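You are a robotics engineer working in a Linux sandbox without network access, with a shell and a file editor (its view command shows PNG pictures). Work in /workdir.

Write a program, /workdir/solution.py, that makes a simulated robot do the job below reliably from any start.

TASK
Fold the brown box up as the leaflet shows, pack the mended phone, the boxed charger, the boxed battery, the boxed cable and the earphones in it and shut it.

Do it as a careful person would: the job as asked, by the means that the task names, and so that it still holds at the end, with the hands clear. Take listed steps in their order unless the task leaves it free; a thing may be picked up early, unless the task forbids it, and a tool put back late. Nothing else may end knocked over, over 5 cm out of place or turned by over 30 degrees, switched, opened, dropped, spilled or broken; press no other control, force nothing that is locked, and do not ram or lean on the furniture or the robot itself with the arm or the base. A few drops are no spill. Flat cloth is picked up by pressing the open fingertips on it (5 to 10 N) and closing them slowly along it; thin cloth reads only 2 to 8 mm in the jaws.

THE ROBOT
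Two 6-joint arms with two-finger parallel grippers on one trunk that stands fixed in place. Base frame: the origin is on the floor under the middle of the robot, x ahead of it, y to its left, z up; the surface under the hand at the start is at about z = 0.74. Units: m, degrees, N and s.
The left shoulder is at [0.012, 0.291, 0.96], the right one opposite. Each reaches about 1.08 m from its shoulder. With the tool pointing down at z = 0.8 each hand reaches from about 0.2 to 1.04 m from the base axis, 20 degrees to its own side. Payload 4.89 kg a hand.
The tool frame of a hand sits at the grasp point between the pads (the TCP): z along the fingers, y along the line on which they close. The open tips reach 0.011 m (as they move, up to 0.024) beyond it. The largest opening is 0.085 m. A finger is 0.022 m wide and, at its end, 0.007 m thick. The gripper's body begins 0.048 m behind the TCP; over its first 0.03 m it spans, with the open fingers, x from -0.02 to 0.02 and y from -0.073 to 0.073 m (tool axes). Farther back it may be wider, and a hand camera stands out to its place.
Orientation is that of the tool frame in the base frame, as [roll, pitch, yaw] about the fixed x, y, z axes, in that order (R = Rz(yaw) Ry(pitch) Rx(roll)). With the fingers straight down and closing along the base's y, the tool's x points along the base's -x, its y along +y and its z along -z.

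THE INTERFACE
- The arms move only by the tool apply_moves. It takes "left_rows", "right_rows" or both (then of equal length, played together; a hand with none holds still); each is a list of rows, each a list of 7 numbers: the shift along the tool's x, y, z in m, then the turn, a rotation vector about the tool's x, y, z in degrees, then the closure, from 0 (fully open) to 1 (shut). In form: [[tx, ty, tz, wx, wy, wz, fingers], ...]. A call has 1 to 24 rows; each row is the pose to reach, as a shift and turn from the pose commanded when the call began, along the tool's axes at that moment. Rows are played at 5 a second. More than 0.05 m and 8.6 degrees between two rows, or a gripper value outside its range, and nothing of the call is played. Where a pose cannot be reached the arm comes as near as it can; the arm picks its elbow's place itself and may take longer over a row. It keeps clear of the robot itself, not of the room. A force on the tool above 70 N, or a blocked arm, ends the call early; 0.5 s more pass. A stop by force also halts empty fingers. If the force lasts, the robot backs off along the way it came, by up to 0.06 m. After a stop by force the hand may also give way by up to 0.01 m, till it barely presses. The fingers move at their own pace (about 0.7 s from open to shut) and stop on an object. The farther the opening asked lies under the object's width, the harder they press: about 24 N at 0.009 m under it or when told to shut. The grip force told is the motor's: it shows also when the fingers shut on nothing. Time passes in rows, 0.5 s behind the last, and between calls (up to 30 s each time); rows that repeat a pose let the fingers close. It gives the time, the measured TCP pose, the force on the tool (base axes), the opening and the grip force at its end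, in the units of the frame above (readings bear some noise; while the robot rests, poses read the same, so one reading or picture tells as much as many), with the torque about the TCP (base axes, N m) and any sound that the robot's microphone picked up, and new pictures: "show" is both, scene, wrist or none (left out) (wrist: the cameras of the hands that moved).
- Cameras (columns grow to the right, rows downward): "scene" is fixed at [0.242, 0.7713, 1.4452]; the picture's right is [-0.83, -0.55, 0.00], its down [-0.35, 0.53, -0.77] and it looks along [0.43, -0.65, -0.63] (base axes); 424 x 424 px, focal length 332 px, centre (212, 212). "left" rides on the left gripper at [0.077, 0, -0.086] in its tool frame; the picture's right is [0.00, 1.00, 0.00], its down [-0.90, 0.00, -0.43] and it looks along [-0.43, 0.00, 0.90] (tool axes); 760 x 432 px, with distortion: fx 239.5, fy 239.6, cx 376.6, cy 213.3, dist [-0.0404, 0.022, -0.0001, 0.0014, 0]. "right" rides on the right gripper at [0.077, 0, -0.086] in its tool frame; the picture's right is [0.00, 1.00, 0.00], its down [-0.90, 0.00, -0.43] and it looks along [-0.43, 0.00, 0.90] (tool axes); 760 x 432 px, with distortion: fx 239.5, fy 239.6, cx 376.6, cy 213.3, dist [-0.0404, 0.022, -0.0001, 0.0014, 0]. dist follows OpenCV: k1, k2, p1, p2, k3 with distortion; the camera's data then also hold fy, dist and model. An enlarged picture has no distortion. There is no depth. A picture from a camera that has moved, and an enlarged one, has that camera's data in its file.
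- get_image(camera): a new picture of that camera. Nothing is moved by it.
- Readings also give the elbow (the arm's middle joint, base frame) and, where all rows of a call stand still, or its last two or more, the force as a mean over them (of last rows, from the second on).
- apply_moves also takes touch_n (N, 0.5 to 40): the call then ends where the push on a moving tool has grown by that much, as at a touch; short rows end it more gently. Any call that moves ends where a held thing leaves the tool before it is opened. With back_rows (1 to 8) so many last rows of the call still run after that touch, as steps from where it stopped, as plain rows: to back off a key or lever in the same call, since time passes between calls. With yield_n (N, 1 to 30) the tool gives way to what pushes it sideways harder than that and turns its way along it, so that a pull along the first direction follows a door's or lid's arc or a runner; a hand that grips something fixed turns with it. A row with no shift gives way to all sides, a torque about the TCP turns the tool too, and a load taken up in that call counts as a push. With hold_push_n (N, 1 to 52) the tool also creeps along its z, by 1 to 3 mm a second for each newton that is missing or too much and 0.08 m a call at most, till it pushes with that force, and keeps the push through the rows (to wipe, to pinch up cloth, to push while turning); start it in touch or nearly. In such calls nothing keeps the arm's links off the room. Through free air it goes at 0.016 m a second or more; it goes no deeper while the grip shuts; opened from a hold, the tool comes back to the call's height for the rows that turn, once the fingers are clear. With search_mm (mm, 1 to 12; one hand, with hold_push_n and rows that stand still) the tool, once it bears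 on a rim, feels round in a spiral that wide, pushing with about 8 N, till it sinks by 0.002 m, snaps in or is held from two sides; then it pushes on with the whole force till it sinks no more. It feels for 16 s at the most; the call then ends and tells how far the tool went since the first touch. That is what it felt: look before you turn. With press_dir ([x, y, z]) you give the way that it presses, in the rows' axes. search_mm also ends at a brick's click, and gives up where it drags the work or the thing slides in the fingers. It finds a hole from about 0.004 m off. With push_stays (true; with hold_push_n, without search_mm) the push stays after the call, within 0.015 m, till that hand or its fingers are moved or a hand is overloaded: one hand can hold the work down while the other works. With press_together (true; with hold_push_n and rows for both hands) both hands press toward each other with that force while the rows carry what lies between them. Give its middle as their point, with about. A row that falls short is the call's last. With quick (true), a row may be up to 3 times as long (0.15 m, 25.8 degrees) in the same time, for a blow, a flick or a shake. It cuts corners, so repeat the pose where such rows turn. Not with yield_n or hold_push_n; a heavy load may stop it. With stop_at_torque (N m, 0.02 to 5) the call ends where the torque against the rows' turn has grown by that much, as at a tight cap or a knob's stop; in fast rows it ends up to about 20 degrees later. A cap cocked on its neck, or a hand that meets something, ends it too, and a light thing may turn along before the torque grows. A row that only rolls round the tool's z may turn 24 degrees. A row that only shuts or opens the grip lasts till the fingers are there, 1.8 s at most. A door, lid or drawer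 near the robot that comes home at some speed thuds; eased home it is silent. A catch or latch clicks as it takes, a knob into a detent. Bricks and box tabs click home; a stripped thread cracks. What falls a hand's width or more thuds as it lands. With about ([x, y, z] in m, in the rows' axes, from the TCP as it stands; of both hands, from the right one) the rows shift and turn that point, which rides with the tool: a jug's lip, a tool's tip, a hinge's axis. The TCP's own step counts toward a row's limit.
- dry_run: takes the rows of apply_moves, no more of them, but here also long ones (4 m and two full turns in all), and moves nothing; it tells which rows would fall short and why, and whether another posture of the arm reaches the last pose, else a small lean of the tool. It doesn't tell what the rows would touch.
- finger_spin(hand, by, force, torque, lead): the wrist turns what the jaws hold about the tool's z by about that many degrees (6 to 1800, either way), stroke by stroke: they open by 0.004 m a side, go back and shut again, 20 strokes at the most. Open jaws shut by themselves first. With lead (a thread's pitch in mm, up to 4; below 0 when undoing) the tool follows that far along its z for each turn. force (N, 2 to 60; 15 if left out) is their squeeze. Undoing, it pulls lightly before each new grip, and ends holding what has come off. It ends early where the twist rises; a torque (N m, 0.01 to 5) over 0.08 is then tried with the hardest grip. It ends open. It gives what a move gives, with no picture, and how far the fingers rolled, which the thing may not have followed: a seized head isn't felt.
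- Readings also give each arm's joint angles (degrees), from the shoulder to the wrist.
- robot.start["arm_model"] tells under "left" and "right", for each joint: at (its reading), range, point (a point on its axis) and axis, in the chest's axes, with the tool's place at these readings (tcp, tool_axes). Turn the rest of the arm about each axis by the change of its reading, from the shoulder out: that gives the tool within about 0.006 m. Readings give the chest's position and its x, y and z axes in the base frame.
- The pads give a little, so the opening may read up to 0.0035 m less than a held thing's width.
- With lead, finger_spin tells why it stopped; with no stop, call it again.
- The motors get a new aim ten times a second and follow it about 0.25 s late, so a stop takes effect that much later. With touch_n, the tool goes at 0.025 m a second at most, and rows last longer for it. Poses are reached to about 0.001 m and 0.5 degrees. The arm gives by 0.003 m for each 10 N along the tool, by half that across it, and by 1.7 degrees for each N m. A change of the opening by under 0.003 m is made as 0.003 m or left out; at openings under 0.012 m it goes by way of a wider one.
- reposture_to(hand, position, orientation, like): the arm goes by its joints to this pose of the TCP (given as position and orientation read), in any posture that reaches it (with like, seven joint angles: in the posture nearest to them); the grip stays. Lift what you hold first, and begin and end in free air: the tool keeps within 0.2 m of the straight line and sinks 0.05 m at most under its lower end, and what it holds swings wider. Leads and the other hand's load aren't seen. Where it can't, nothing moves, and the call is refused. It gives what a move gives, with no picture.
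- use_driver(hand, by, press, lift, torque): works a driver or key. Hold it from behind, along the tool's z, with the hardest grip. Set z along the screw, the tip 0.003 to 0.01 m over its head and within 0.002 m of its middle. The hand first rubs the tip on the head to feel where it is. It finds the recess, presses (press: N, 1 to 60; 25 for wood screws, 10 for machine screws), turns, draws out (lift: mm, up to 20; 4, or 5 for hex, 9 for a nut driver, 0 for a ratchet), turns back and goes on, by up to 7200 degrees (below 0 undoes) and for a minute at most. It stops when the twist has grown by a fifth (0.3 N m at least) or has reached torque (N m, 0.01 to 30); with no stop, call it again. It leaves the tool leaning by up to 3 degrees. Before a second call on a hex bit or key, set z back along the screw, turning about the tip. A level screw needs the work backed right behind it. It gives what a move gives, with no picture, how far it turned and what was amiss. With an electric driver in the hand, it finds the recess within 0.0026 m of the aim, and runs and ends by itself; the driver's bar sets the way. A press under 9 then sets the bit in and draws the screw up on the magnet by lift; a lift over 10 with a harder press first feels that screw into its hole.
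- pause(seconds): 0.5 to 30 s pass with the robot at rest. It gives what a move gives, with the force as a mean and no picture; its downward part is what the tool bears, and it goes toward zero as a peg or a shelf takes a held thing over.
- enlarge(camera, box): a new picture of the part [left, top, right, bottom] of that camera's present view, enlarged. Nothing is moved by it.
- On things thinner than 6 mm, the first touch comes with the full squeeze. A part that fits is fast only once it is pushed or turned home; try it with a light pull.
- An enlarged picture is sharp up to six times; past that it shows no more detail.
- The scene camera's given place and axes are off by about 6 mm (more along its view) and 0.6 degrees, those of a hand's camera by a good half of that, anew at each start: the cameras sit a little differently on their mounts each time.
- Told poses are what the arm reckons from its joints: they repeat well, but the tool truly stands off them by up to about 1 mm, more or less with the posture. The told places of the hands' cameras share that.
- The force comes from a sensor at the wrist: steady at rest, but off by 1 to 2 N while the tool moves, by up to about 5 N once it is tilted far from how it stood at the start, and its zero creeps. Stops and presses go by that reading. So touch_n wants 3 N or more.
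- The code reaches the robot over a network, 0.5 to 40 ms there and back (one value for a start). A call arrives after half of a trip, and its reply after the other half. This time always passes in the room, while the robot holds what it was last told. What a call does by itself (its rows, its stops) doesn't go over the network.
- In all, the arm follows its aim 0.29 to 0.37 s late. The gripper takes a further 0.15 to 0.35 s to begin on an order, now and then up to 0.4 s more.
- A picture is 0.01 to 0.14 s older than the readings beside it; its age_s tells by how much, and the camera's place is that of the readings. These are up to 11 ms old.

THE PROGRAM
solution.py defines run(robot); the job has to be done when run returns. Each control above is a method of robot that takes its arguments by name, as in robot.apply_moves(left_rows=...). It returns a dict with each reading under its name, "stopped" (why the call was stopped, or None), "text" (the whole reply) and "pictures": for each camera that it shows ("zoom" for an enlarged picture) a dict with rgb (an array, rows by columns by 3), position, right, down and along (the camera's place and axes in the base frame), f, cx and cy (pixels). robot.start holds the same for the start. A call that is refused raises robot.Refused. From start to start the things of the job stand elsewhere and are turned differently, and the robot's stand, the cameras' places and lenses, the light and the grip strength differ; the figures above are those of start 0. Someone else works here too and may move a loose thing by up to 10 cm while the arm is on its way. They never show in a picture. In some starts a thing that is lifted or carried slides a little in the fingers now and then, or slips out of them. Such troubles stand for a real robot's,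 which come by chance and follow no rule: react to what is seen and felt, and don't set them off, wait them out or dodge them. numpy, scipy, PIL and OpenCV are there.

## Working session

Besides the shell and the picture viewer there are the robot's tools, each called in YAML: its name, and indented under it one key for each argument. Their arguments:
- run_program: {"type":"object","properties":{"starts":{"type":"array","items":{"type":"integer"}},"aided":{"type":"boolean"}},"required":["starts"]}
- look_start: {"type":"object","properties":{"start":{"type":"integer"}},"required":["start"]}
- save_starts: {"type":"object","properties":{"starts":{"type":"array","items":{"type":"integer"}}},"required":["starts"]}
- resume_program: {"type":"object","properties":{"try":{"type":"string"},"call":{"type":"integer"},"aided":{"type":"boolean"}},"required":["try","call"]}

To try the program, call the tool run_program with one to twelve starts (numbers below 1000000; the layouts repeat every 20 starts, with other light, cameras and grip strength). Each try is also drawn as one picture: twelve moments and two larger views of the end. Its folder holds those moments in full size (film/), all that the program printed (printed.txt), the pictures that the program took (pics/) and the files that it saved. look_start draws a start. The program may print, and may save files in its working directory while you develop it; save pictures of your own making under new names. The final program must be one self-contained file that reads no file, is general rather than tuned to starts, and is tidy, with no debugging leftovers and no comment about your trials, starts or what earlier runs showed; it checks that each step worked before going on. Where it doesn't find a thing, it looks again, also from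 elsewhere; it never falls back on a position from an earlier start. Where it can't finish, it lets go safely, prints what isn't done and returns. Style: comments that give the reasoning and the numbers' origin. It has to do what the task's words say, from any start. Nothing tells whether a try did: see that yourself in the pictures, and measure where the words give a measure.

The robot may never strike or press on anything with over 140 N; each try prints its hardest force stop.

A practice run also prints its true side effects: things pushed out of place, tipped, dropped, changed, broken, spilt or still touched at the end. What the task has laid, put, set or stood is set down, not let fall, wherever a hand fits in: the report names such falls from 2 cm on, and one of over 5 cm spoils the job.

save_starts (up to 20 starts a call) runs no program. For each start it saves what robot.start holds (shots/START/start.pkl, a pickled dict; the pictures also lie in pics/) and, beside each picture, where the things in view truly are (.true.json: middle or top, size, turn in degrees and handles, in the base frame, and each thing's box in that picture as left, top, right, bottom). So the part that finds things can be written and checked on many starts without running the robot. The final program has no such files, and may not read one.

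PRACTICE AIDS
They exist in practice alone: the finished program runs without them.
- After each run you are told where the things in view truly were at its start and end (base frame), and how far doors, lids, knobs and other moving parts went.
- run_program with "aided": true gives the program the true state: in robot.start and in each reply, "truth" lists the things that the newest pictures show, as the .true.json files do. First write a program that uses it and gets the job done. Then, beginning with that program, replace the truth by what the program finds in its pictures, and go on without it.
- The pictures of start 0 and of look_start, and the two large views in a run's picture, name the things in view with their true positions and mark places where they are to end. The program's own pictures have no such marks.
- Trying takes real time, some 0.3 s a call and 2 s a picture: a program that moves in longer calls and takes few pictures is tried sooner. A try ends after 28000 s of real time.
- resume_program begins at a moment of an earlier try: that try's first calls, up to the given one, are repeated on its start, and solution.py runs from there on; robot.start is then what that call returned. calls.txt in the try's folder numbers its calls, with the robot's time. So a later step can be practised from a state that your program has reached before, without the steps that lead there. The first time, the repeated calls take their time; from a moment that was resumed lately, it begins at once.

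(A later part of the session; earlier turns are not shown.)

```bash
cd /workdir; ls; ls src dev; wc -l src/*; cat dev/hook.py; cat dev/mk.sh; cat dev/r3.py; cat dev/res.py; cat dev/ed.py
```

```text
__pycache__
dev
overview.py
pics
runs
shots
solution.py
src
start0
dev:
_blob.py
cache
core.py
e1.py
e10.py
e11.py
e12.py
e13.py
e14.py
e15.py
e16.py
e2.py
e3.py
e4.py
e5.py
e6.py
e7.py
e8.py
e9.py
ed.py
geom.py
hook.py
lib.py
lib0.py
mk.sh
ortho.py
prim.py
r1.py
r2.py
r3.py
res.py
s1.py
s3.py
sheet.py
show.py
t1.py
t10.py
t11.py
t12.py
t13.py
t14.py
t15.py
t16.py
t2.py
t20.py
t21.py
t22.py
t23.py
t24.py
t25.py
t26.py
t27.py
t3.py
t4.py
t5.py
t6.py
t7.py
t8.py
t9.py
tops.py
tr.py
x1.py
x2.py
x3.py
x4.py
x5.py
x6.py

src:
a_head.py
b_arm.py
c_card.py
d_view.py
e_room.py
f_things.py
g_rig.py
h_steps.py
i_plan.py
k_job.py
z_run.py
    69 src/a_head.py
    80 src/b_arm.py
   121 src/c_card.py
   247 src/d_view.py
   153 src/e_room.py
   155 src/f_things.py
   127 src/g_rig.py
   412 src/h_steps.py
   295 src/i_plan.py
   469 src/k_job.py
    13 src/z_run.py
  2141 total
# ---- dev hook
import pickle, time as _t
LOG=[]; T={}
def true_box():
    b=T['brown box']; C=np.array(b['centre'][:2]); A=[];B=[]
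    for n,t in T.items():
        k={'left side':(0,111.5),'right side':(0,-111.5),'front wall':(-81.5,0),'back wall':(81.5,0)}.get(n[10:])
        if k and 'pivot' in t and t['stamp']==b['stamp']: A.append(k); B.append(t['pivot'][:2])
    A=np.array(A+[(0,0)])/1000; B=np.array(B+[C]); a=A-A.mean(0); c=B-B.mean(0)
    th=np.degrees(np.arctan2((a[:,0]*c[:,1]-a[:,1]*c[:,0]).sum(),(a*c).sum())) if len(A)>2 else b['yaw']+90
    C=B.mean(0)-turn(Z,th)[:2,:2]@A.mean(0); box=Box.flat(C[0],C[1],th)
    for n,t in T.items():
        k=n[10:].replace('lid wing','wing').replace('lid flap','flap')
        if 'now' in t and k in PANELS: box[k]=t['now']
    return box
_note,_view=Rig.note,Rig.view
CALLS=[0]; STATES={}
def note(self,reply):
    CALLS[0]+=reply is not self.robot.start
    if reply.get('pictures'):
        for t in reply.get('truth') or []: T[t['name']]=dict(t,stamp=len(LOG))
    if reply.get('stopped') and 'as was asked' not in reply['stopped']: print('   stop',reply['t'],reply['stopped'][:70])
    for l in reply.get('text','').splitlines():
        if 'short' in l and 'stopped' not in l: print('   TEXT',l[:200])
    if reply.get('heard'): print('   heard',reply['t'],reply['heard'])
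    return _note(self,reply)
def view(self,camera,picture=None):
    if picture is None: picture=self.note(self.robot.get_image(camera=camera))['pictures'][camera]
    elif not T: note(self,self.robot.start)
    p=dict(picture); p['rgb']=cv2.imencode('.png',np.ascontiguousarray(p['rgb']))[1].tobytes()
    import traceback
    LOG.append(dict(camera=camera,picture=p,at={h:tuple(a) for h,a in self.at.items()},truth=dict(T),t=self.readings['t'],mounts={k:v.copy() for k,v in self.mounts.items()},
        box=dict(JOB[0].box),by=[f.name for f in traceback.extract_stack()[-6:-1]]))
    return _view(self,camera,picture)
Rig.note,Rig.view=note,view
JOB=[]; _init=Job.__init__
def init(self,robot): _init(self,robot); JOB.append(self)
Job.__init__=init
def short(n): return ''.join(w[0] for w in n.split())
def report(job,tag,keys=()):
    s=f"{job.rig.readings['t']:.0f} {tag}"
    if 'brown box' in T:
        tb=true_box(); b=job.box
        s+=f" err={np.round(tb.local(b.world([0,0,0]))[:2],1).tolist()},{wrap(b['yaw']-tb['yaw']):.1f} "+' '.join(f"{short(k)}={b[k]:.0f}/{tb[k]:.0f}" for k in PANELS if k in keys or abs(b[k]-tb[k])>6)
    else: s+=' '+' '.join(f"{short(k)}={job.box[k]:.0f}" for k in keys)
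    print(s)
def mark(job):
    r=job.rig
    STATES[CALLS[0]]=dict(box=dict(job.box),mounts={k:v.copy() for k,v in r.mounts.items()},at={h:tuple(a) for h,a in r.at.items()},adrift=set(r.adrift),pinned=job.pinned,seen_by=job.seen_by,T=dict(T),
        left=[[s.name for s in st] for st in job.stages],arms={h:dict(a.__dict__) for h,a in r.arms.items()},things=getattr(job,'things',None) and {k:tuple(v) for k,v in job.things.items()})
    return f'#{CALLS[0]}'
def save():
    pickle.dump(LOG,open('log.pkl','wb')); R=JOB[0].planner.room
    if isinstance(R,Room): pickle.dump((STATES,dict(front=R.front,wall=R.wall,mat=R.mat,free=R.free<0,tall=R.tall.data.astype('f4'),grid=R.grid.__dict__)),open('state.pkl','wb'))
def restore(robot,blob,call):
    import zlib,base64
    s,r=pickle.loads(zlib.decompress(base64.b85decode(blob))); CALLS[0]=call
    robot.start.setdefault('arm_model',{h:{'point':[[0,0,0]]} for h in HANDS}); robot.start.setdefault('chest position',[0,0,0])
    job=Job(robot); rig=job.rig; T.update(s['T'])
    for h in HANDS: rig.arms[h].__dict__.update(s['arms'][h]); rig.at[h]=Pose(*s['at'][h])
    rig.mounts.update(s['mounts']); rig.adrift=s['adrift']; job.box=Box(s['box']); job.pinned=s['pinned']; job.seen_by=s['seen_by']
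    job.stages=[x for x in ([q for q in st if any(q.name in l for l in s.get('left',[]))] for st in job.stages) if x]
    if s['things']: job.things={k:Thing(*v) for k,v in s['things'].items()}
    R=job.planner.room=Room.__new__(Room); R.front,R.wall,R.mat=r['front'],r['wall'],r['mat']; R.tall=cKDTree(r['tall']); R.grid=Grid([0,0],1,1); R.grid.__dict__.update(r['grid'])
    R.spots=R.grid.points(); c=r['free']; R.free=(ndimage.distance_transform_edt(~c)-ndimage.distance_transform_edt(c))*R.grid.cell
    return job
_inspect,_attempt,_reloc,_survey=Job.inspect,Job.attempt,Job.relocate,Job.survey
def inspect(self,hand,step,before=None):
    _inspect(self,hand,step,before)
    if before or VERBOSE: report(self,f"  {'after' if before else 'before'} {hand[0]}",step.creases if before else ())
def attempt(self,step,plan):
    print(f"{self.rig.readings['t']:.0f} {mark(self)} {step.name} by {plan.hand} score {plan.score*1000:.0f} pin {plan.pin[0]} {np.degrees(np.arccos(-plan.pin[1][2,2])):.0f}"); _attempt(self,step,plan)
def relocate(self,steps,later):
    b=self.box; t=_t.process_time(); _reloc(self,steps,later); report(self,f"relocated {np.round(1000*(self.box.world([68,0,0])-b.world([68,0,0])))[:2]} {self.box['yaw']-b['yaw']:.0f} cpu {_t.process_time()-t:.0f}")
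def survey(self):
    _survey(self); R=self.planner.room; report(self,f"survey front {R.front[0][:2].round(2)} {R.front[1]:.3f} wall {R.wall[1]:.3f} tall {R.tall.n}")
Job.inspect,Job.attempt,Job.relocate,Job.survey=inspect,attempt,relocate,survey
VERBOSE=0
_pick,_place,_spot=Job.pick,Job.place,Job.spot
def pick(self,name,plan):
    print(f"{self.rig.readings['t']:.0f} {mark(self)} {name} {plan.hand} {plan.hold} {plan.spare} t{plan.tilt} {plan.slot} score {plan.score*1000:.0f}"); _pick(self,name,plan)
    print(f"   w {self.rig.width(plan.hand):.1f} g {self.rig.readings[plan.hand+'_grip_force']:.0f}")
def spot(self,view,near,reach,names,*a):
    seen=_spot(self,view,near,reach,names,*a)
    print('   spot',' '.join(f"{n.split()[-1][:3]}:"+('-' if n not in seen else f"{1000*np.linalg.norm(self.things[n].foot[:2]-T[n]['centre'][:2]):.0f}/{wrap(self.things[n].yaw-T[n]['yaw']):.0f}" if n in T else 'y') for n in names)); return seen
Job.pick,Job.spot=pick,spot
def resume(robot,cams=('scene','left','right')):
    job=Job(robot)
    for c in cams: job.rig.view(c)
    for t in T.values(): t['stamp']=0
    job.box=true_box(); return job
def say(job,hand,tag,keys=(),pic=True):
    rig=job.rig
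    if pic: rig.view(hand)
    tb=true_box(); m=rig.measured(hand); tip=job.box.local(m.p+m.R[:,2]*tip_length(m.w)/1000)
    print(tag,'tip',tip.round(1),'F',(rig.force(hand)@job.box.axes).round(1),f'w{rig.width(hand):.1f}',' '.join(f'{short(k)}={tb[k]:.1f}' for k in keys))
def padsay(job,h,out,K):
    rig=job.rig; box=job.box
    def s(tag):
        rig.view(h); tb=true_box(); m=rig.measured(h); sg=np.sign(m.R[:,1]@(box.axes@out))
        tip=box.local(m.p+m.R@[0,sg*m.w/2000,tip_length(m.w)/1000])
        print(tag,'pad',tip.round(1),'F',(rig.force(h)@box.axes).round(1),f'w{rig.width(h):.1f} g{rig.readings[h+"_grip_force"]:.0f}',' '.join(f'{short(k)}={tb[k]:.1f}' for k in K),'box',box.local(tb.world([0,0,0]))[:2].round(1),f"{tb['yaw']-box['yaw']:.1f}")
    return s
#!/bin/sh
cd /workdir; cat src/[a-y]_*.py dev/hook.py "$@" > solution.py; python3 -m py_compile solution.py
def main(job):
    todo = [('finding the box', job.survey), ('folding it', job.fold), ('packing it', job.pack), ('shutting it', job.shut)]
    todo=todo[FROM:]; setbacks = 0
    while todo and setbacks < 3:
        try:
            print(todo[0][0],mark(job)); todo[0][1]()
            del todo[0]
        except Failed as trouble:
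            print(f'{todo[0][0]}: {trouble}')
            setbacks += 1
        job.withdraw()
    print('Not done: ' + ', '.join(name for name, _ in todo) if todo else 'The box is folded, packed and shut.')
FROM=0
def run(robot):
    global FROM
    if 'BLOB' in globals():
        job=restore(robot,BLOB,CALL); FROM=globals().get('STAGE') or (1 if job.stages else 2)
    else: job=Job(robot)
    try: main(job)
    finally: save()
# usage: res.py RUN CALL runfile  -> builds solution.py that restores the job's state of that moment
import sys,pickle,zlib,base64,subprocess
run,call,f=sys.argv[1],int(sys.argv[2]),sys.argv[3:] or ['dev/r3.py']
import glob
S,r=pickle.load(open(glob.glob(f'/workdir/runs/{run}*/state.pkl')[0],'rb'))
if call not in S: sys.exit(f'no such mark {list(S)}')
blob=base64.b85encode(zlib.compress(pickle.dumps((S[call],r)),9))
open('/workdir/dev/_blob.py','w').write(f'BLOB={blob!r}\nCALL={call}\n')
subprocess.run(['/workdir/dev/mk.sh','dev/_blob.py',*f])
def sub(f,a,b):
    s=open(f).read()
    if s.count(a)!=1: print('!! SUB',f,repr(a[:70]),s.count(a)); return
    open(f,'w').write(s.replace(a,b))
def between(f,a,b,new):
    s=open(f).read(); i=s.find(a); j=len(s) if b is None else s.find(b,i)
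    if i<0 or j<0: print('!! BETWEEN',f,repr(a[:70]),i,j); return
    open(f,'w').write(s[:i]+new+s[j:])
A,B,C,D,E,F,G,H,I,J,K=['/workdir/src/'+n+'.py' for n in 'a_head b_arm c_card d_view e_room f_things g_rig h_steps i_plan j_x k_job'.split()]
```

```bash
cd /workdir; cat src/a_head.py src/b_arm.py
```

```text
"""Fold the brown box as its leaflet shows, pack the five things in it and shut it.

Lengths in the robot's base frame are in metres. Lengths on the box are in millimetres, in the box's
own frame: u from the front wall to the back wall, v to the left, z up, origin under the middle of the
base. Angles are in degrees; a crease reads 0 when flat and 90 when folded square.
"""
import itertools
from collections import namedtuple

import cv2
import numpy as np
from scipy import ndimage
from scipy.spatial import cKDTree
from scipy.spatial.transform import Rotation

X, Y, Z = np.eye(3)
HANDS = ('left', 'right')
OTHER = {'left': 'right', 'right': 'left'}
TABLE = 0.74                        # height of the bench top, from the robot's description
OPEN = 85.0                         # widest opening of the jaws, mm
CAMERA = np.array([0.077, 0, -0.086])   # a hand camera's place, and its right, down and along, in the tool's frame
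CAMERA_AXES = np.array([[0, 1, 0], [-0.903, 0, -0.43], [-0.43, 0, 0.903]]).T

Pose = namedtuple('Pose', 'p R w')  # TCP position, tool axes as columns, opening in mm


class Failed(Exception):
    """A step that could not be done."""


def unit(v):
    return v / np.linalg.norm(v, axis=-1, keepdims=True)


def turn(axis, degrees):
    return cv2.Rodrigues(unit(np.asarray(axis, float)) * np.radians(degrees))[0]


def heading(degrees):
    return np.array([np.cos(np.radians(degrees)), np.sin(np.radians(degrees)), 0.0])


def lean(toward, degrees):
    """The rotation that leans the top of an upright tool toward a level direction."""
    return turn(np.cross(Z, toward), degrees)


def upright(jaws):
    """The tool's axes with the fingers straight down, closing along a level direction."""
    return np.array([np.cross(Z, jaws), jaws, -Z]).T


def wrap(degrees):
    return (degrees + 180) % 360 - 180


def angle_between(a, b):
    return np.degrees(np.arccos(np.clip((np.trace(a.T @ b) - 1) / 2, -1, 1)))


def tip_length(w):
    """How far the fingertips reach past the TCP, in mm: the fingers swing on an arc as they close."""
    return 9.6 + 13.8 * np.sqrt(max(0.0, 1 - (w / OPEN) ** 2))


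def raised(pose, metres):
    return pose._replace(p=pose.p + Z * metres)


# ---------------------------------------------------------------------------------------------- arms

class Arm:
    """Closed-form posture of one arm (elbow up) and a hull of balls round it.

    The robot keeps clear of itself but not of the room, and its wrist stands out 0.19 m sideways from
    the tool, so poses are checked against this hull before they are used.
    """
    UPPER, FORE, WRIST, TOOL, OFFSET = 0.425, 0.392, 0.1, 0.242, 0.134   # from robot.start['arm_model']
    RADII = np.array([.056] * 4 + [.058] * 2 + [.042] * 6 + [.043] * 7 + [.042, .028]
                     + [.022] * 2 + [.017] * 2 + [.010] * 2 + [.009] * 2)
    LINKS, FOREARM, HAND, ALL_BUT_TIPS = slice(0, 16), slice(6, 13), slice(19, None), slice(0, -4)

    def __init__(self, start, name):
        self.base = np.array(start['chest position']) + start['arm_model'][name]['point'][0]
        self.inward = -1.0 if name == 'left' else 1.0

    def plane(self, p, z):
        """The wrist centre, the arm plane's forward and inward directions and the fifth joint's axis."""
        wrist = p - self.TOOL * z
        d = wrist - self.base
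        far = np.maximum(np.hypot(d[..., 0], d[..., 1]), self.OFFSET)
        swing = np.arctan2(d[..., 1], d[..., 0]) - self.inward * np.arcsin(self.OFFSET / far)
        ahead = np.stack([np.cos(swing), np.sin(swing), 0 * swing], -1)
        left = np.cross(Z, ahead)
        return wrist, ahead, self.inward * left, unit(np.cross(z, left))

    def roll(self, p, R):
        """The last joint's angle: 0 with the camera toward the arm."""
        axis, x, z = self.plane(p, R[..., 2])[3], R[..., 0], R[..., 2]
        return np.degrees(np.arctan2((np.cross(-axis, x) * z).sum(-1), (-axis * x).sum(-1)))

    def hull(self, poses):
        """Ball centres for each pose, and by how much (m) each pose lies inside the arm's own limits."""
        p, R = np.array([q.p for q in poses]), np.array([q.R for q in poses])
        half = np.array([[q.w / 2000] for q in poses])
        y, z = R[..., 1], R[..., 2]
        wrist, ahead, inward, axis = self.plane(p, z)
        d = wrist - self.WRIST * axis - self.base
        out, up = (d * ahead).sum(-1), d[:, 2]
        span = np.hypot(out, up)
        rise = np.arctan2(up, out) + np.arccos(np.clip(
            (self.UPPER ** 2 + span ** 2 - self.FORE ** 2) / (2 * self.UPPER * span), -1, 1))
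        elbow = self.base + self.UPPER * (np.cos(rise)[:, None] * ahead + np.sin(rise)[:, None] * Z)
        end = self.base + out[:, None] * ahead + up[:, None] * Z
        balls = [self.base + k * (elbow - self.base) + 0.138 * inward for k in (0.4, 0.6, 0.8, 1.0)]
        balls += [elbow + k * inward for k in (0.027, 0.085)]
        balls += [elbow + k * (end - elbow) + 0.007 * inward for k in np.arange(1, 7) / 7]
        balls += [end + k * inward for k in (-0.013, 0.035, 0.085, 0.134)]
        balls += [wrist - 0.05 * axis, wrist - 0.015 * z, wrist + 0.06 * z, p - 0.095 * z]
        balls += [p + R @ CAMERA - 0.006 * z]
        tip = p + z * [[tip_length(q.w) / 1000] for q in poses]
        for back, wide in ((0.088, 0.028 + half / 2), (0.058, 0.016 + half), (0.03, 0.004 + half), (0.009, 0.002 + half)):
            balls += [tip - back * z + wide * y, tip - back * z - wide * y]
        balls = np.stack(balls, 1)
        own = gaps(balls[:, self.HAND], self.RADII[self.HAND], balls[:, self.FOREARM], self.RADII[self.FOREARM])
        # The elbow stays 15 degrees short of straight and the last joint 10 degrees short of its stops.
        return balls, np.min([0.81 - span, span - 0.2, (165 - abs(self.roll(p, R))) / 1000, own], 0)

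    def line(self, a, b):
        """Poses from a to b, one per row, that take the last joint the way round that it can go."""
        rolls = self.roll(a.p, a.R), self.roll(b.p, b.R)
        count = 1
        while True:
            k = np.arange(count + 1)[:, None] / count
            p, z = a.p + k * (b.p - a.p), unit(a.R[:, 2] + k * (b.R[:, 2] - a.R[:, 2]))
            axis, roll = self.plane(p, z)[3], np.radians(rolls[0] + k * (rolls[1] - rolls[0]))
            x = -axis * np.cos(roll) - np.cross(z, axis) * np.sin(roll)
            R = np.stack([x, np.cross(z, x), z], -1)
            if np.linalg.norm(p[1] - p[0]) <= 0.04 and max(map(angle_between, R, R[1:])) <= 7.5:
                return [Pose(pi, Ri, b.w) for pi, Ri in zip(p[1:], R[1:])]
            count += 1 + count // 8


def gaps(a, radii_a, b, radii_b):
    """The narrowest gap between two sets of balls; leading axes broadcast."""
    d = np.linalg.norm(a[..., :, None, :] - b[..., None, :, :], axis=-1)
    return (d - radii_a[:, None] - radii_b).min((-1, -2))
```

```bash
cd /workdir; cat src/c_card.py src/d_view.py
```

```text
# ---------------------------------------------------------------------------------------------- the box

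CARD = 3.0      # thickness; the creases lie at half of it
Panel = namedtuple('Panel', 'parent hinge out outline')


def named(side, part):
    return ('left ' if side > 0 else 'right ') + part


def die_cut():
    """The flat blank, measured from overhead pictures: each panel's crease, way out and outline."""
    def across(*half):
        return list(half) + [(u, -v) for u, v in reversed(half)]

    panels = {
        'base': (None, (0, 0), X, across((-81.5, 111.5), (81.5, 111.5))),
        'front wall': ('base', (-81.5, 0), -X, across((-81.5, 112), (-126.5, 112))),
        'wall top': ('front wall', (-126.5, 0), -X, across((-126.5, 109), (-133.3, 109))),
        'inner wall': ('wall top', (-133.3, 0), -X, across(
            (-133.3, 108.5), (-177.5, 106), (-177.5, 78), (-180.5, 76), (-180.5, 48), (-177.5, 46))),
        'back wall': ('base', (81.5, 0), X, across((81.5, 111.5), (126.8, 111.5))),
        'lid': ('back wall', (126.8, 0), X, across((126.8, 107), (280.3, 107))),
        'flap': ('lid', (280.3, 0), X, across((280.3, 101), (317, 90))),
    }
    for s in (1, -1):
        for part, parent, hinge, out, outline in (
                ('side', 'base', (0, 111.5), s * Y, [(-79.7, 111.5), (-79.7, 156.7), (79.7, 156.7), (79.7, 111.5)]),
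                ('front ear', named(s, 'side'), (-78.2, 0), -X,
                 [(-78.2, 114), (-137.3, 114), (-137.3, 145), (-116, 155), (-78.2, 155)]),
                ('back ear', named(s, 'side'), (78.2, 0), X,
                 [(78.2, 114), (130.3, 114), (130.3, 145), (111, 155), (78.2, 155)]),
                ('wing', 'lid', (0, 107), s * Y,
                 [(131, 107), (134, 115), (141, 123), (156, 134), (173, 143), (259, 143), (273.5, 107)])):
            panels[named(s, part)] = (parent, (hinge[0], s * hinge[1]), out, [(u, s * v) for u, v in outline])
    return {name: Panel(parent, np.array([*hinge, CARD / 2]), out, np.array(outline, float))
            for name, (parent, hinge, out, outline) in panels.items()}


PANELS = die_cut()


def rim_samples():
    """Points every 6 mm round each panel: the panel's index, the point and the way along the rim."""
    rows = []
    for index, panel in enumerate(PANELS.values()):
        for a, b in zip(panel.outline, np.roll(panel.outline, -1, 0)):
            count = int(np.linalg.norm(b - a) // 6)
            rows += [[index, *(a + (b - a) * (k + 0.5) / count), 0, *unit(b - a), 0] for k in range(count)]
    rows = np.array(rows)
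    return rows[:, 0].astype(int), rows[:, 1:4], rows[:, 4:]


RIM_PANEL, RIM_POINT, RIM_WAY = rim_samples()
LID_POINTS = np.array([[u, v, CARD / 2] for u in range(140, 275, 16) for v in range(-96, 97, 16)])


class Box(dict):
    """Where the box is ('x', 'y', 'yaw') and how far each crease is folded (by the panel's name)."""

    @classmethod
    def flat(cls, x, y, yaw):
        return cls({'x': x, 'y': y, 'yaw': yaw, **dict.fromkeys(PANELS, 0.0)})

    def but(self, changes):
        return Box({**self, **changes})

    @property
    def axes(self):
        return turn(Z, self['yaw'])

    def world(self, points):
        return np.array([self['x'], self['y'], TABLE]) + np.asarray(points) @ self.axes.T / 1000

    def local(self, points):
        return (points - self.world([0, 0, 0])) @ self.axes * 1000

    def frames(self):
        """For each panel the rotation and shift that take it from the flat blank into the box's frame."""
        frames = {None: (np.eye(3), np.zeros(3))}
        for name, panel in PANELS.items():
            R, t = frames[panel.parent]
            bend = turn([panel.out[1], -panel.out[0], 0], self[name])
            frames[name] = (R @ bend, t + R @ (panel.hinge - bend @ panel.hinge))
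        del frames[None]
        return frames

    def place(self, panels, points):
        """Points of the flat blank, each on the panel of that index, in the base frame."""
        R, t = (np.array(part)[panels] for part in zip(*self.frames().values()))
        return self.world(np.einsum('nij,nj->ni', R, points) + t)

    def rim(self):
        return self.place(RIM_PANEL, RIM_POINT + Z * CARD / 2)

    def skin(self):
        """Points of the card that stands up: the rims, and the lid, which is wider than a hand."""
        points = np.vstack([self.rim(), self.place(np.full(len(LID_POINTS), list(PANELS).index('lid')), LID_POINTS)])
        return points[points[:, 2] > TABLE + 0.012]

    def slabs(self):
        """Each panel's outline on its outer face, its middle plane and its inner face, in the base frame."""
        origin, axes = self.world([0, 0, 0]), self.axes / 1000
        return [origin + (panel.outline @ R[:, :2].T + t + np.outer([0, CARD / 2, CARD], R[:, 2])[:, None]) @ axes.T
                for panel, (R, t) in zip(PANELS.values(), self.frames().values())]

    def pose(self, point, R, w=0.0, pad=None):
        """The pose that puts the fingertips at a point of the box's frame, with the tool's axes R in it.

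        With pad, a direction, it is the tip of the pad of the finger on that side that goes there.
        """
        side = 0 if pad is None else np.sign(R[:, 1] @ pad)
        return Pose(self.world(point - R @ [0, side * w / 2, tip_length(w)]), self.axes @ R, w)


def moved(a, b):
    """How far the corners of the base lie apart in two findings of the box."""
    corners = [[u, v, 0] for u in (-82, 82) for v in (-112, 112)]
    return np.linalg.norm(a.world(corners) - b.world(corners), axis=1).max()


# ---------------------------------------------------------------------------------------------- seeing the box

class View:
    """A picture freed of lens distortion, with its camera's place."""

    def __init__(self, picture, camera, mounts):
        self.camera, self.mounts = camera, mounts
        self.K = np.array([[picture['f'], 0, picture['cx'] - 0.5],
                           [0, picture.get('fy', picture['f']), picture['cy'] - 0.5], [0, 0, 1]])
        lens = np.array([0] * 5 if picture.get('dist') is None else picture['dist'], float)
        self.rgb = cv2.undistort(np.ascontiguousarray(picture['rgb']), self.K, lens)
        border = cv2.undistort(np.full(self.rgb.shape[:2], 255, np.uint8), self.K, lens) < 255
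        self.told = (np.array(picture['position']),
                     np.array([picture['right'], picture['down'], picture['along']]).T)
        # Card is told from the bench by log(red / blue), which shade and exposure leave alone.
        smooth = cv2.GaussianBlur(self.rgb.astype(np.float32), (0, 0), 0.7) + 6
        self.brown = np.log(smooth[..., 0] / smooth[..., 2])
        self.light = smooth.mean(-1)
        self.hidden = cv2.dilate(border.astype(np.uint8), np.ones((5, 5), np.uint8))
        if camera != 'scene':
            # The own fingers are the dark grey patch that comes in from the bottom of the picture.
            dark = (self.light < 0.42 * np.percentile(self.light, 75)) & (self.brown < 0.35)
            dark[:235] = False
            patches = ndimage.label(dark)[0]
            own = np.isin(patches, patches[-12:-4][patches[-12:-4] > 0])
            self.hidden |= cv2.dilate(own.astype(np.uint8), np.ones((13, 13), np.uint8))

    @property
    def place(self):
        """The camera's position and axes, with the error of its mount (shift, then turn) taken out."""
        position, axes = self.told
        error = self.mounts[self.camera]
        return position + axes @ error[:3], axes @ cv2.Rodrigues(np.radians(error[3:]))[0]

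    def project(self, points):
        position, axes = self.place
        d = (points - position) @ axes @ self.K.T
        return d[..., :2] / np.maximum(d[..., 2:], 0.01)

    def rays(self, pixels):
        return unit(np.c_[pixels, np.ones(len(pixels))] @ np.linalg.inv(self.K).T @ self.place[1].T)

    def hide(self, balls, radii):
        """Leave out what lies behind these balls."""
        position, axes = self.place
        for ball, radius in zip(balls, radii):
            way = unit(ball - position)
            if way @ axes[:, 2] > 0.25:
                a = unit(np.cross(way, axes[:, 0]))
                ring = [ball + 1.15 * radius * (a * h[0] + np.cross(way, a) * h[1])
                        for h in map(heading, range(0, 360, 30))]
                fill(self.hidden, self.project(np.array(ring)))

    def read(self, image, pixels):
        """The image's values at these pixels; NaN outside the picture and where it is hidden."""
        flat = pixels.reshape(-1, 2)[:, ::-1].T
        values = ndimage.map_coordinates(image, flat, order=1, cval=np.nan)
        values[ndimage.map_coordinates(self.hidden, flat, order=0, cval=1) > 0] = np.nan
        return values.reshape(pixels.shape[:-1])

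    def from_above(self, image, grid, z=TABLE):
        """The image as it lies on a level plane; NaN where that is not seen."""
        pixels = self.project(grid.points(z)).astype(np.float32)
        values = cv2.remap(image.astype(np.float32), pixels, None, cv2.INTER_LINEAR)
        values[cv2.remap(self.hidden, pixels, None, cv2.INTER_NEAREST, borderValue=1) > 0] = np.nan
        return values

    def card(self, box=None):
        """Per pixel 1 for card, -1 for anything else and 0 for hidden.

        Card reads 0.34 browner than the bench, and the floor lies half way between. Once the box is found
        it gives the card's own reading; before that the bench has to, though the bluer wall may mislead.
        """
        seen = self.hidden == 0
        inside = seen & (silhouette(box, self.project, seen.shape) > 0) if box else np.zeros_like(seen)
        if inside.sum() > 2000:
            level = np.percentile(self.brown[inside], 40) - 0.11
        else:
            level = np.percentile(self.brown[seen & (self.light > np.median(self.light))], 25) + 0.27
        return np.clip((self.brown - level) / 0.06, -1, 1) * seen


class Grid:
    """A square map of the bench round a middle point: columns along x, rows along y."""

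    def __init__(self, middle, reach, cell):
        self.cell, self.size = cell, 2 * int(reach / cell) + 1
        self.corner = np.array(middle[:2]) - cell * (self.size // 2)

    def points(self, z=TABLE):
        x, y = np.meshgrid(*(self.corner[:, None] + self.cell * np.arange(self.size)))
        return np.dstack([x, y, np.full_like(x, z)])

    def cells(self, points):
        return (points[..., :2] - self.corner) / self.cell

    def read(self, image, points):
        return ndimage.map_coordinates(image, self.cells(points).T[::-1], order=1, mode='nearest').T


def fill(image, polygon, value=1):
    cv2.fillPoly(image, [np.round(np.clip(polygon, -9000, 9000) * 8).astype(np.int32)], value, shift=3)


def silhouette(box, project, shape):
    mask = np.zeros(shape, np.uint8)
    slabs = box.slabs()
    for faces in np.split(project(np.concatenate(slabs, 1)), np.cumsum([slab.shape[1] for slab in slabs])[:-1], 1):
        for face in faces:
            fill(mask, face)
    return mask


def outline_points(view, box):
    """The rim samples that lie on the box's silhouette: panel, point, pixel and outward normal."""
    mask = silhouette(box, view.project, view.light.shape).astype(np.float32)
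    outer, inner, ahead = (view.project(box.place(RIM_PANEL, RIM_POINT + shift))
                           for shift in (0, Z * CARD, RIM_WAY))
    normal = unit((ahead - outer)[:, ::-1] * [1, -1] + 1e-9)
    reach = abs(((inner - outer) * normal).sum(1, keepdims=True)) / 2 + 2
    one, two = (view.read(mask, (outer + inner) / 2 + k * reach * normal) for k in (1, -1))
    normal *= np.where(one < two, 1, -1)[:, None]
    top = ((inner - outer) * normal).sum(1, keepdims=True) > 0
    pixel = np.where(top, inner, outer)
    keep = (abs(one - two) > 0.9) & (view.read(mask, pixel + 5 * normal) < 0.1)
    return RIM_PANEL[keep], (RIM_POINT + top * Z * CARD)[keep], pixel[keep], normal[keep]


def find_edges(view, pixel, normal, reach):
    """Along each normal, the offset in pixels of the best step from card to not card; NaN if there is none."""
    offsets = np.arange(-reach - 2, reach + 2.1, 0.5)
    line = pixel[:, None] + offsets[:, None] * normal[:, None]
    along = normal[:, None, ::-1] * [1, -1]
    profile = np.mean([view.read(view.brown, line + k * along) for k in (-1.5, 0, 1.5)], 0)
    step = np.nan_to_num(profile[:, :-6] - profile[:, 6:])
    offsets = offsets[3:-3]
    best = np.argmax((np.minimum(step, 0.35) + 0.1 * step) * (1 - 0.3 * abs(offsets) / reach), 1)
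    weight = np.maximum(step - 0.5 * step[np.arange(len(step)), best][:, None], 0) + 1e-9
    weight *= abs(offsets - offsets[best][:, None]) <= 2
    return np.where(step[np.arange(len(step)), best] > 0.17, weight @ offsets / weight.sum(1), np.nan)


POSE_DOUBT = {'x': 0.02, 'y': 0.02, 'yaw': 5.0}
MOUNT_DOUBT = [0.004] * 3 + [0.4] * 3   # the cameras' stated errors, m and degrees


def fit_box(views, box, creases=(), calibrate=False, reaches=(12, 7, 4, 2.5, 2)):
    """Move the box, the named creases and, if asked, the camera mounts until the silhouette fits its edges.

    Returns the box and the share of the silhouette in view that lies on an edge.
    """
    keys = list(POSE_DOUBT) + list(creases)
    cameras = sorted({view.camera for view in views}) if calibrate else []
    mounts = views[0].mounts
    doubt = np.array(list(POSE_DOUBT.values()) + [8.0] * len(creases) + MOUNT_DOUBT * len(cameras))
    prior = np.array([box[key] for key in keys] + [0.0] * 6 * len(cameras))
    values = np.concatenate([prior[:len(keys)]] + [mounts[camera] for camera in cameras])

    def unpack(values):
        mounts.update(zip(cameras, values[len(keys):].reshape(-1, 6)))
        return box.but(dict(zip(keys, values)))

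    def misses(values):
        guess = unpack(values)
        return np.concatenate([((view.project(guess.place(panels, points)) - target) * normal).sum(1)
                               for view, panels, points, target, normal in matches])

    for reach in reaches:
        matches, sought = [], 0
        for view in views:
            panels, points, pixel, normal = outline_points(view, unpack(values))
            offset = find_edges(view, pixel, normal, reach)
            found = np.isfinite(offset)
            sought += len(offset)
            matches.append((view, panels[found], points[found],
                            (pixel + offset[:, None] * normal)[found], normal[found]))
        miss = misses(values)
        if len(miss) < 30:
            return box, 0.0
        slope = np.array([(misses(values + step) - miss) * 100 for step in np.diag(doubt / 100)]).T
        change = np.zeros(len(values))
        for scale in np.geomspace(reach, max(reach / 3, 0.6), 6):
            # Neighbouring samples err alike, so each counts as a quarter of an independent one.
            weight = 0.25 / (1 + ((miss + slope @ change) / scale) ** 2)
            change = -np.linalg.solve(slope.T * weight @ slope + np.eye(len(values)),
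                                      slope.T * weight @ miss + (values - prior) / doubt)
        values = values + change * doubt
    return unpack(values), (abs(misses(values)) < 1.2).sum() / sought


def search_box(views, box, reach, yaws):
    """The likeliest places of the box within reach (m) of where it is thought to be, by its silhouette."""
    grid, patch = Grid(box.world([0, 0, 0]), reach + 0.4, 0.004), Grid(box.world([0, 0, 0]), 0.4, 0.004)
    maps = [np.nan_to_num(view.from_above(view.card(), grid)) for view in views]
    found = []
    for yaw in yaws:
        score = 0
        for view, seen in zip(views, maps):
            eye = view.place[0]
            inside = silhouette(box.but({'yaw': yaw}), lambda p: patch.cells(
                eye + (p - eye) * (TABLE - eye[2]) / (p[..., 2:] - eye[2])), (patch.size, patch.size))
            around = cv2.dilate(inside, np.ones((15, 15), np.uint8))
            score = score + cv2.matchTemplate(seen, 2.0 * inside.astype(np.float32) - around, cv2.TM_CCORR)
        _, best, _, cell = cv2.minMaxLoc(score)
        x, y = grid.corner + grid.cell * (np.array(cell) + patch.size // 2)
        found.append((best, box.but({'x': x, 'y': y, 'yaw': wrap(yaw)})))
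    found.sort(key=lambda entry: -entry[0])
    distinct = []
    for _, guess in found:
        if all(abs(wrap(guess['yaw'] - other['yaw'])) > 20 for other in distinct):
            distinct.append(guess)
    return distinct[:3]


def read_creases(views, box, creases, starts):
    """The crease angles whose silhouette covers most card and least else, tried one by one from each start.

    An ear that is folded in stands on card and adds nothing to the silhouette; it is known by the dark flutes
    of its cut edge. Where the pictures do not tell, the box's present angles stand.
    """
    ears = np.isin(RIM_PANEL, [k for k, name in enumerate(PANELS) if name in creases and 'ear' in name])
    tops = ears & (abs(RIM_POINT[:, 1]) > 144) & (abs(RIM_POINT[:, 0]) > 86)
    cues = []
    for view in views:
        card = view.card(box).astype(np.float32)
        dark = 1 - view.light / cv2.morphologyEx(view.light, cv2.MORPH_CLOSE, np.ones((7, 7), np.uint8))
        flutes = cv2.GaussianBlur(np.clip(dark - 0.07, 0, 0.25), (0, 0), 1.3)
        cues.append((view, card, flutes * (cv2.dilate(card, np.ones((5, 5), np.uint8)) > 0)))

    def score(guess):
        edges = guess.place(RIM_PANEL[tops], RIM_POINT[tops] + Z * CARD / 2)
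        total = -3 * sum(min(abs(guess[name] - box[name]), 20) for name in creases)
        for view, card, flutes in cues:
            total += cv2.sumElems(card * silhouette(guess, view.project, card.shape))[0]
            total += 400 * np.nansum(view.read(flutes, view.project(edges)))
        return total

    found = []
    for start in starts:
        guess = box.but(start)
        for name in creases:
            angles = [guess[name], *(range(-60, 115, 3) if 'ear' in name else range(0, 115, 5))]
            guess = max((guess.but({name: angle}) for angle in angles), key=score)
        found.append(guess)
    return max(found, key=score)
```

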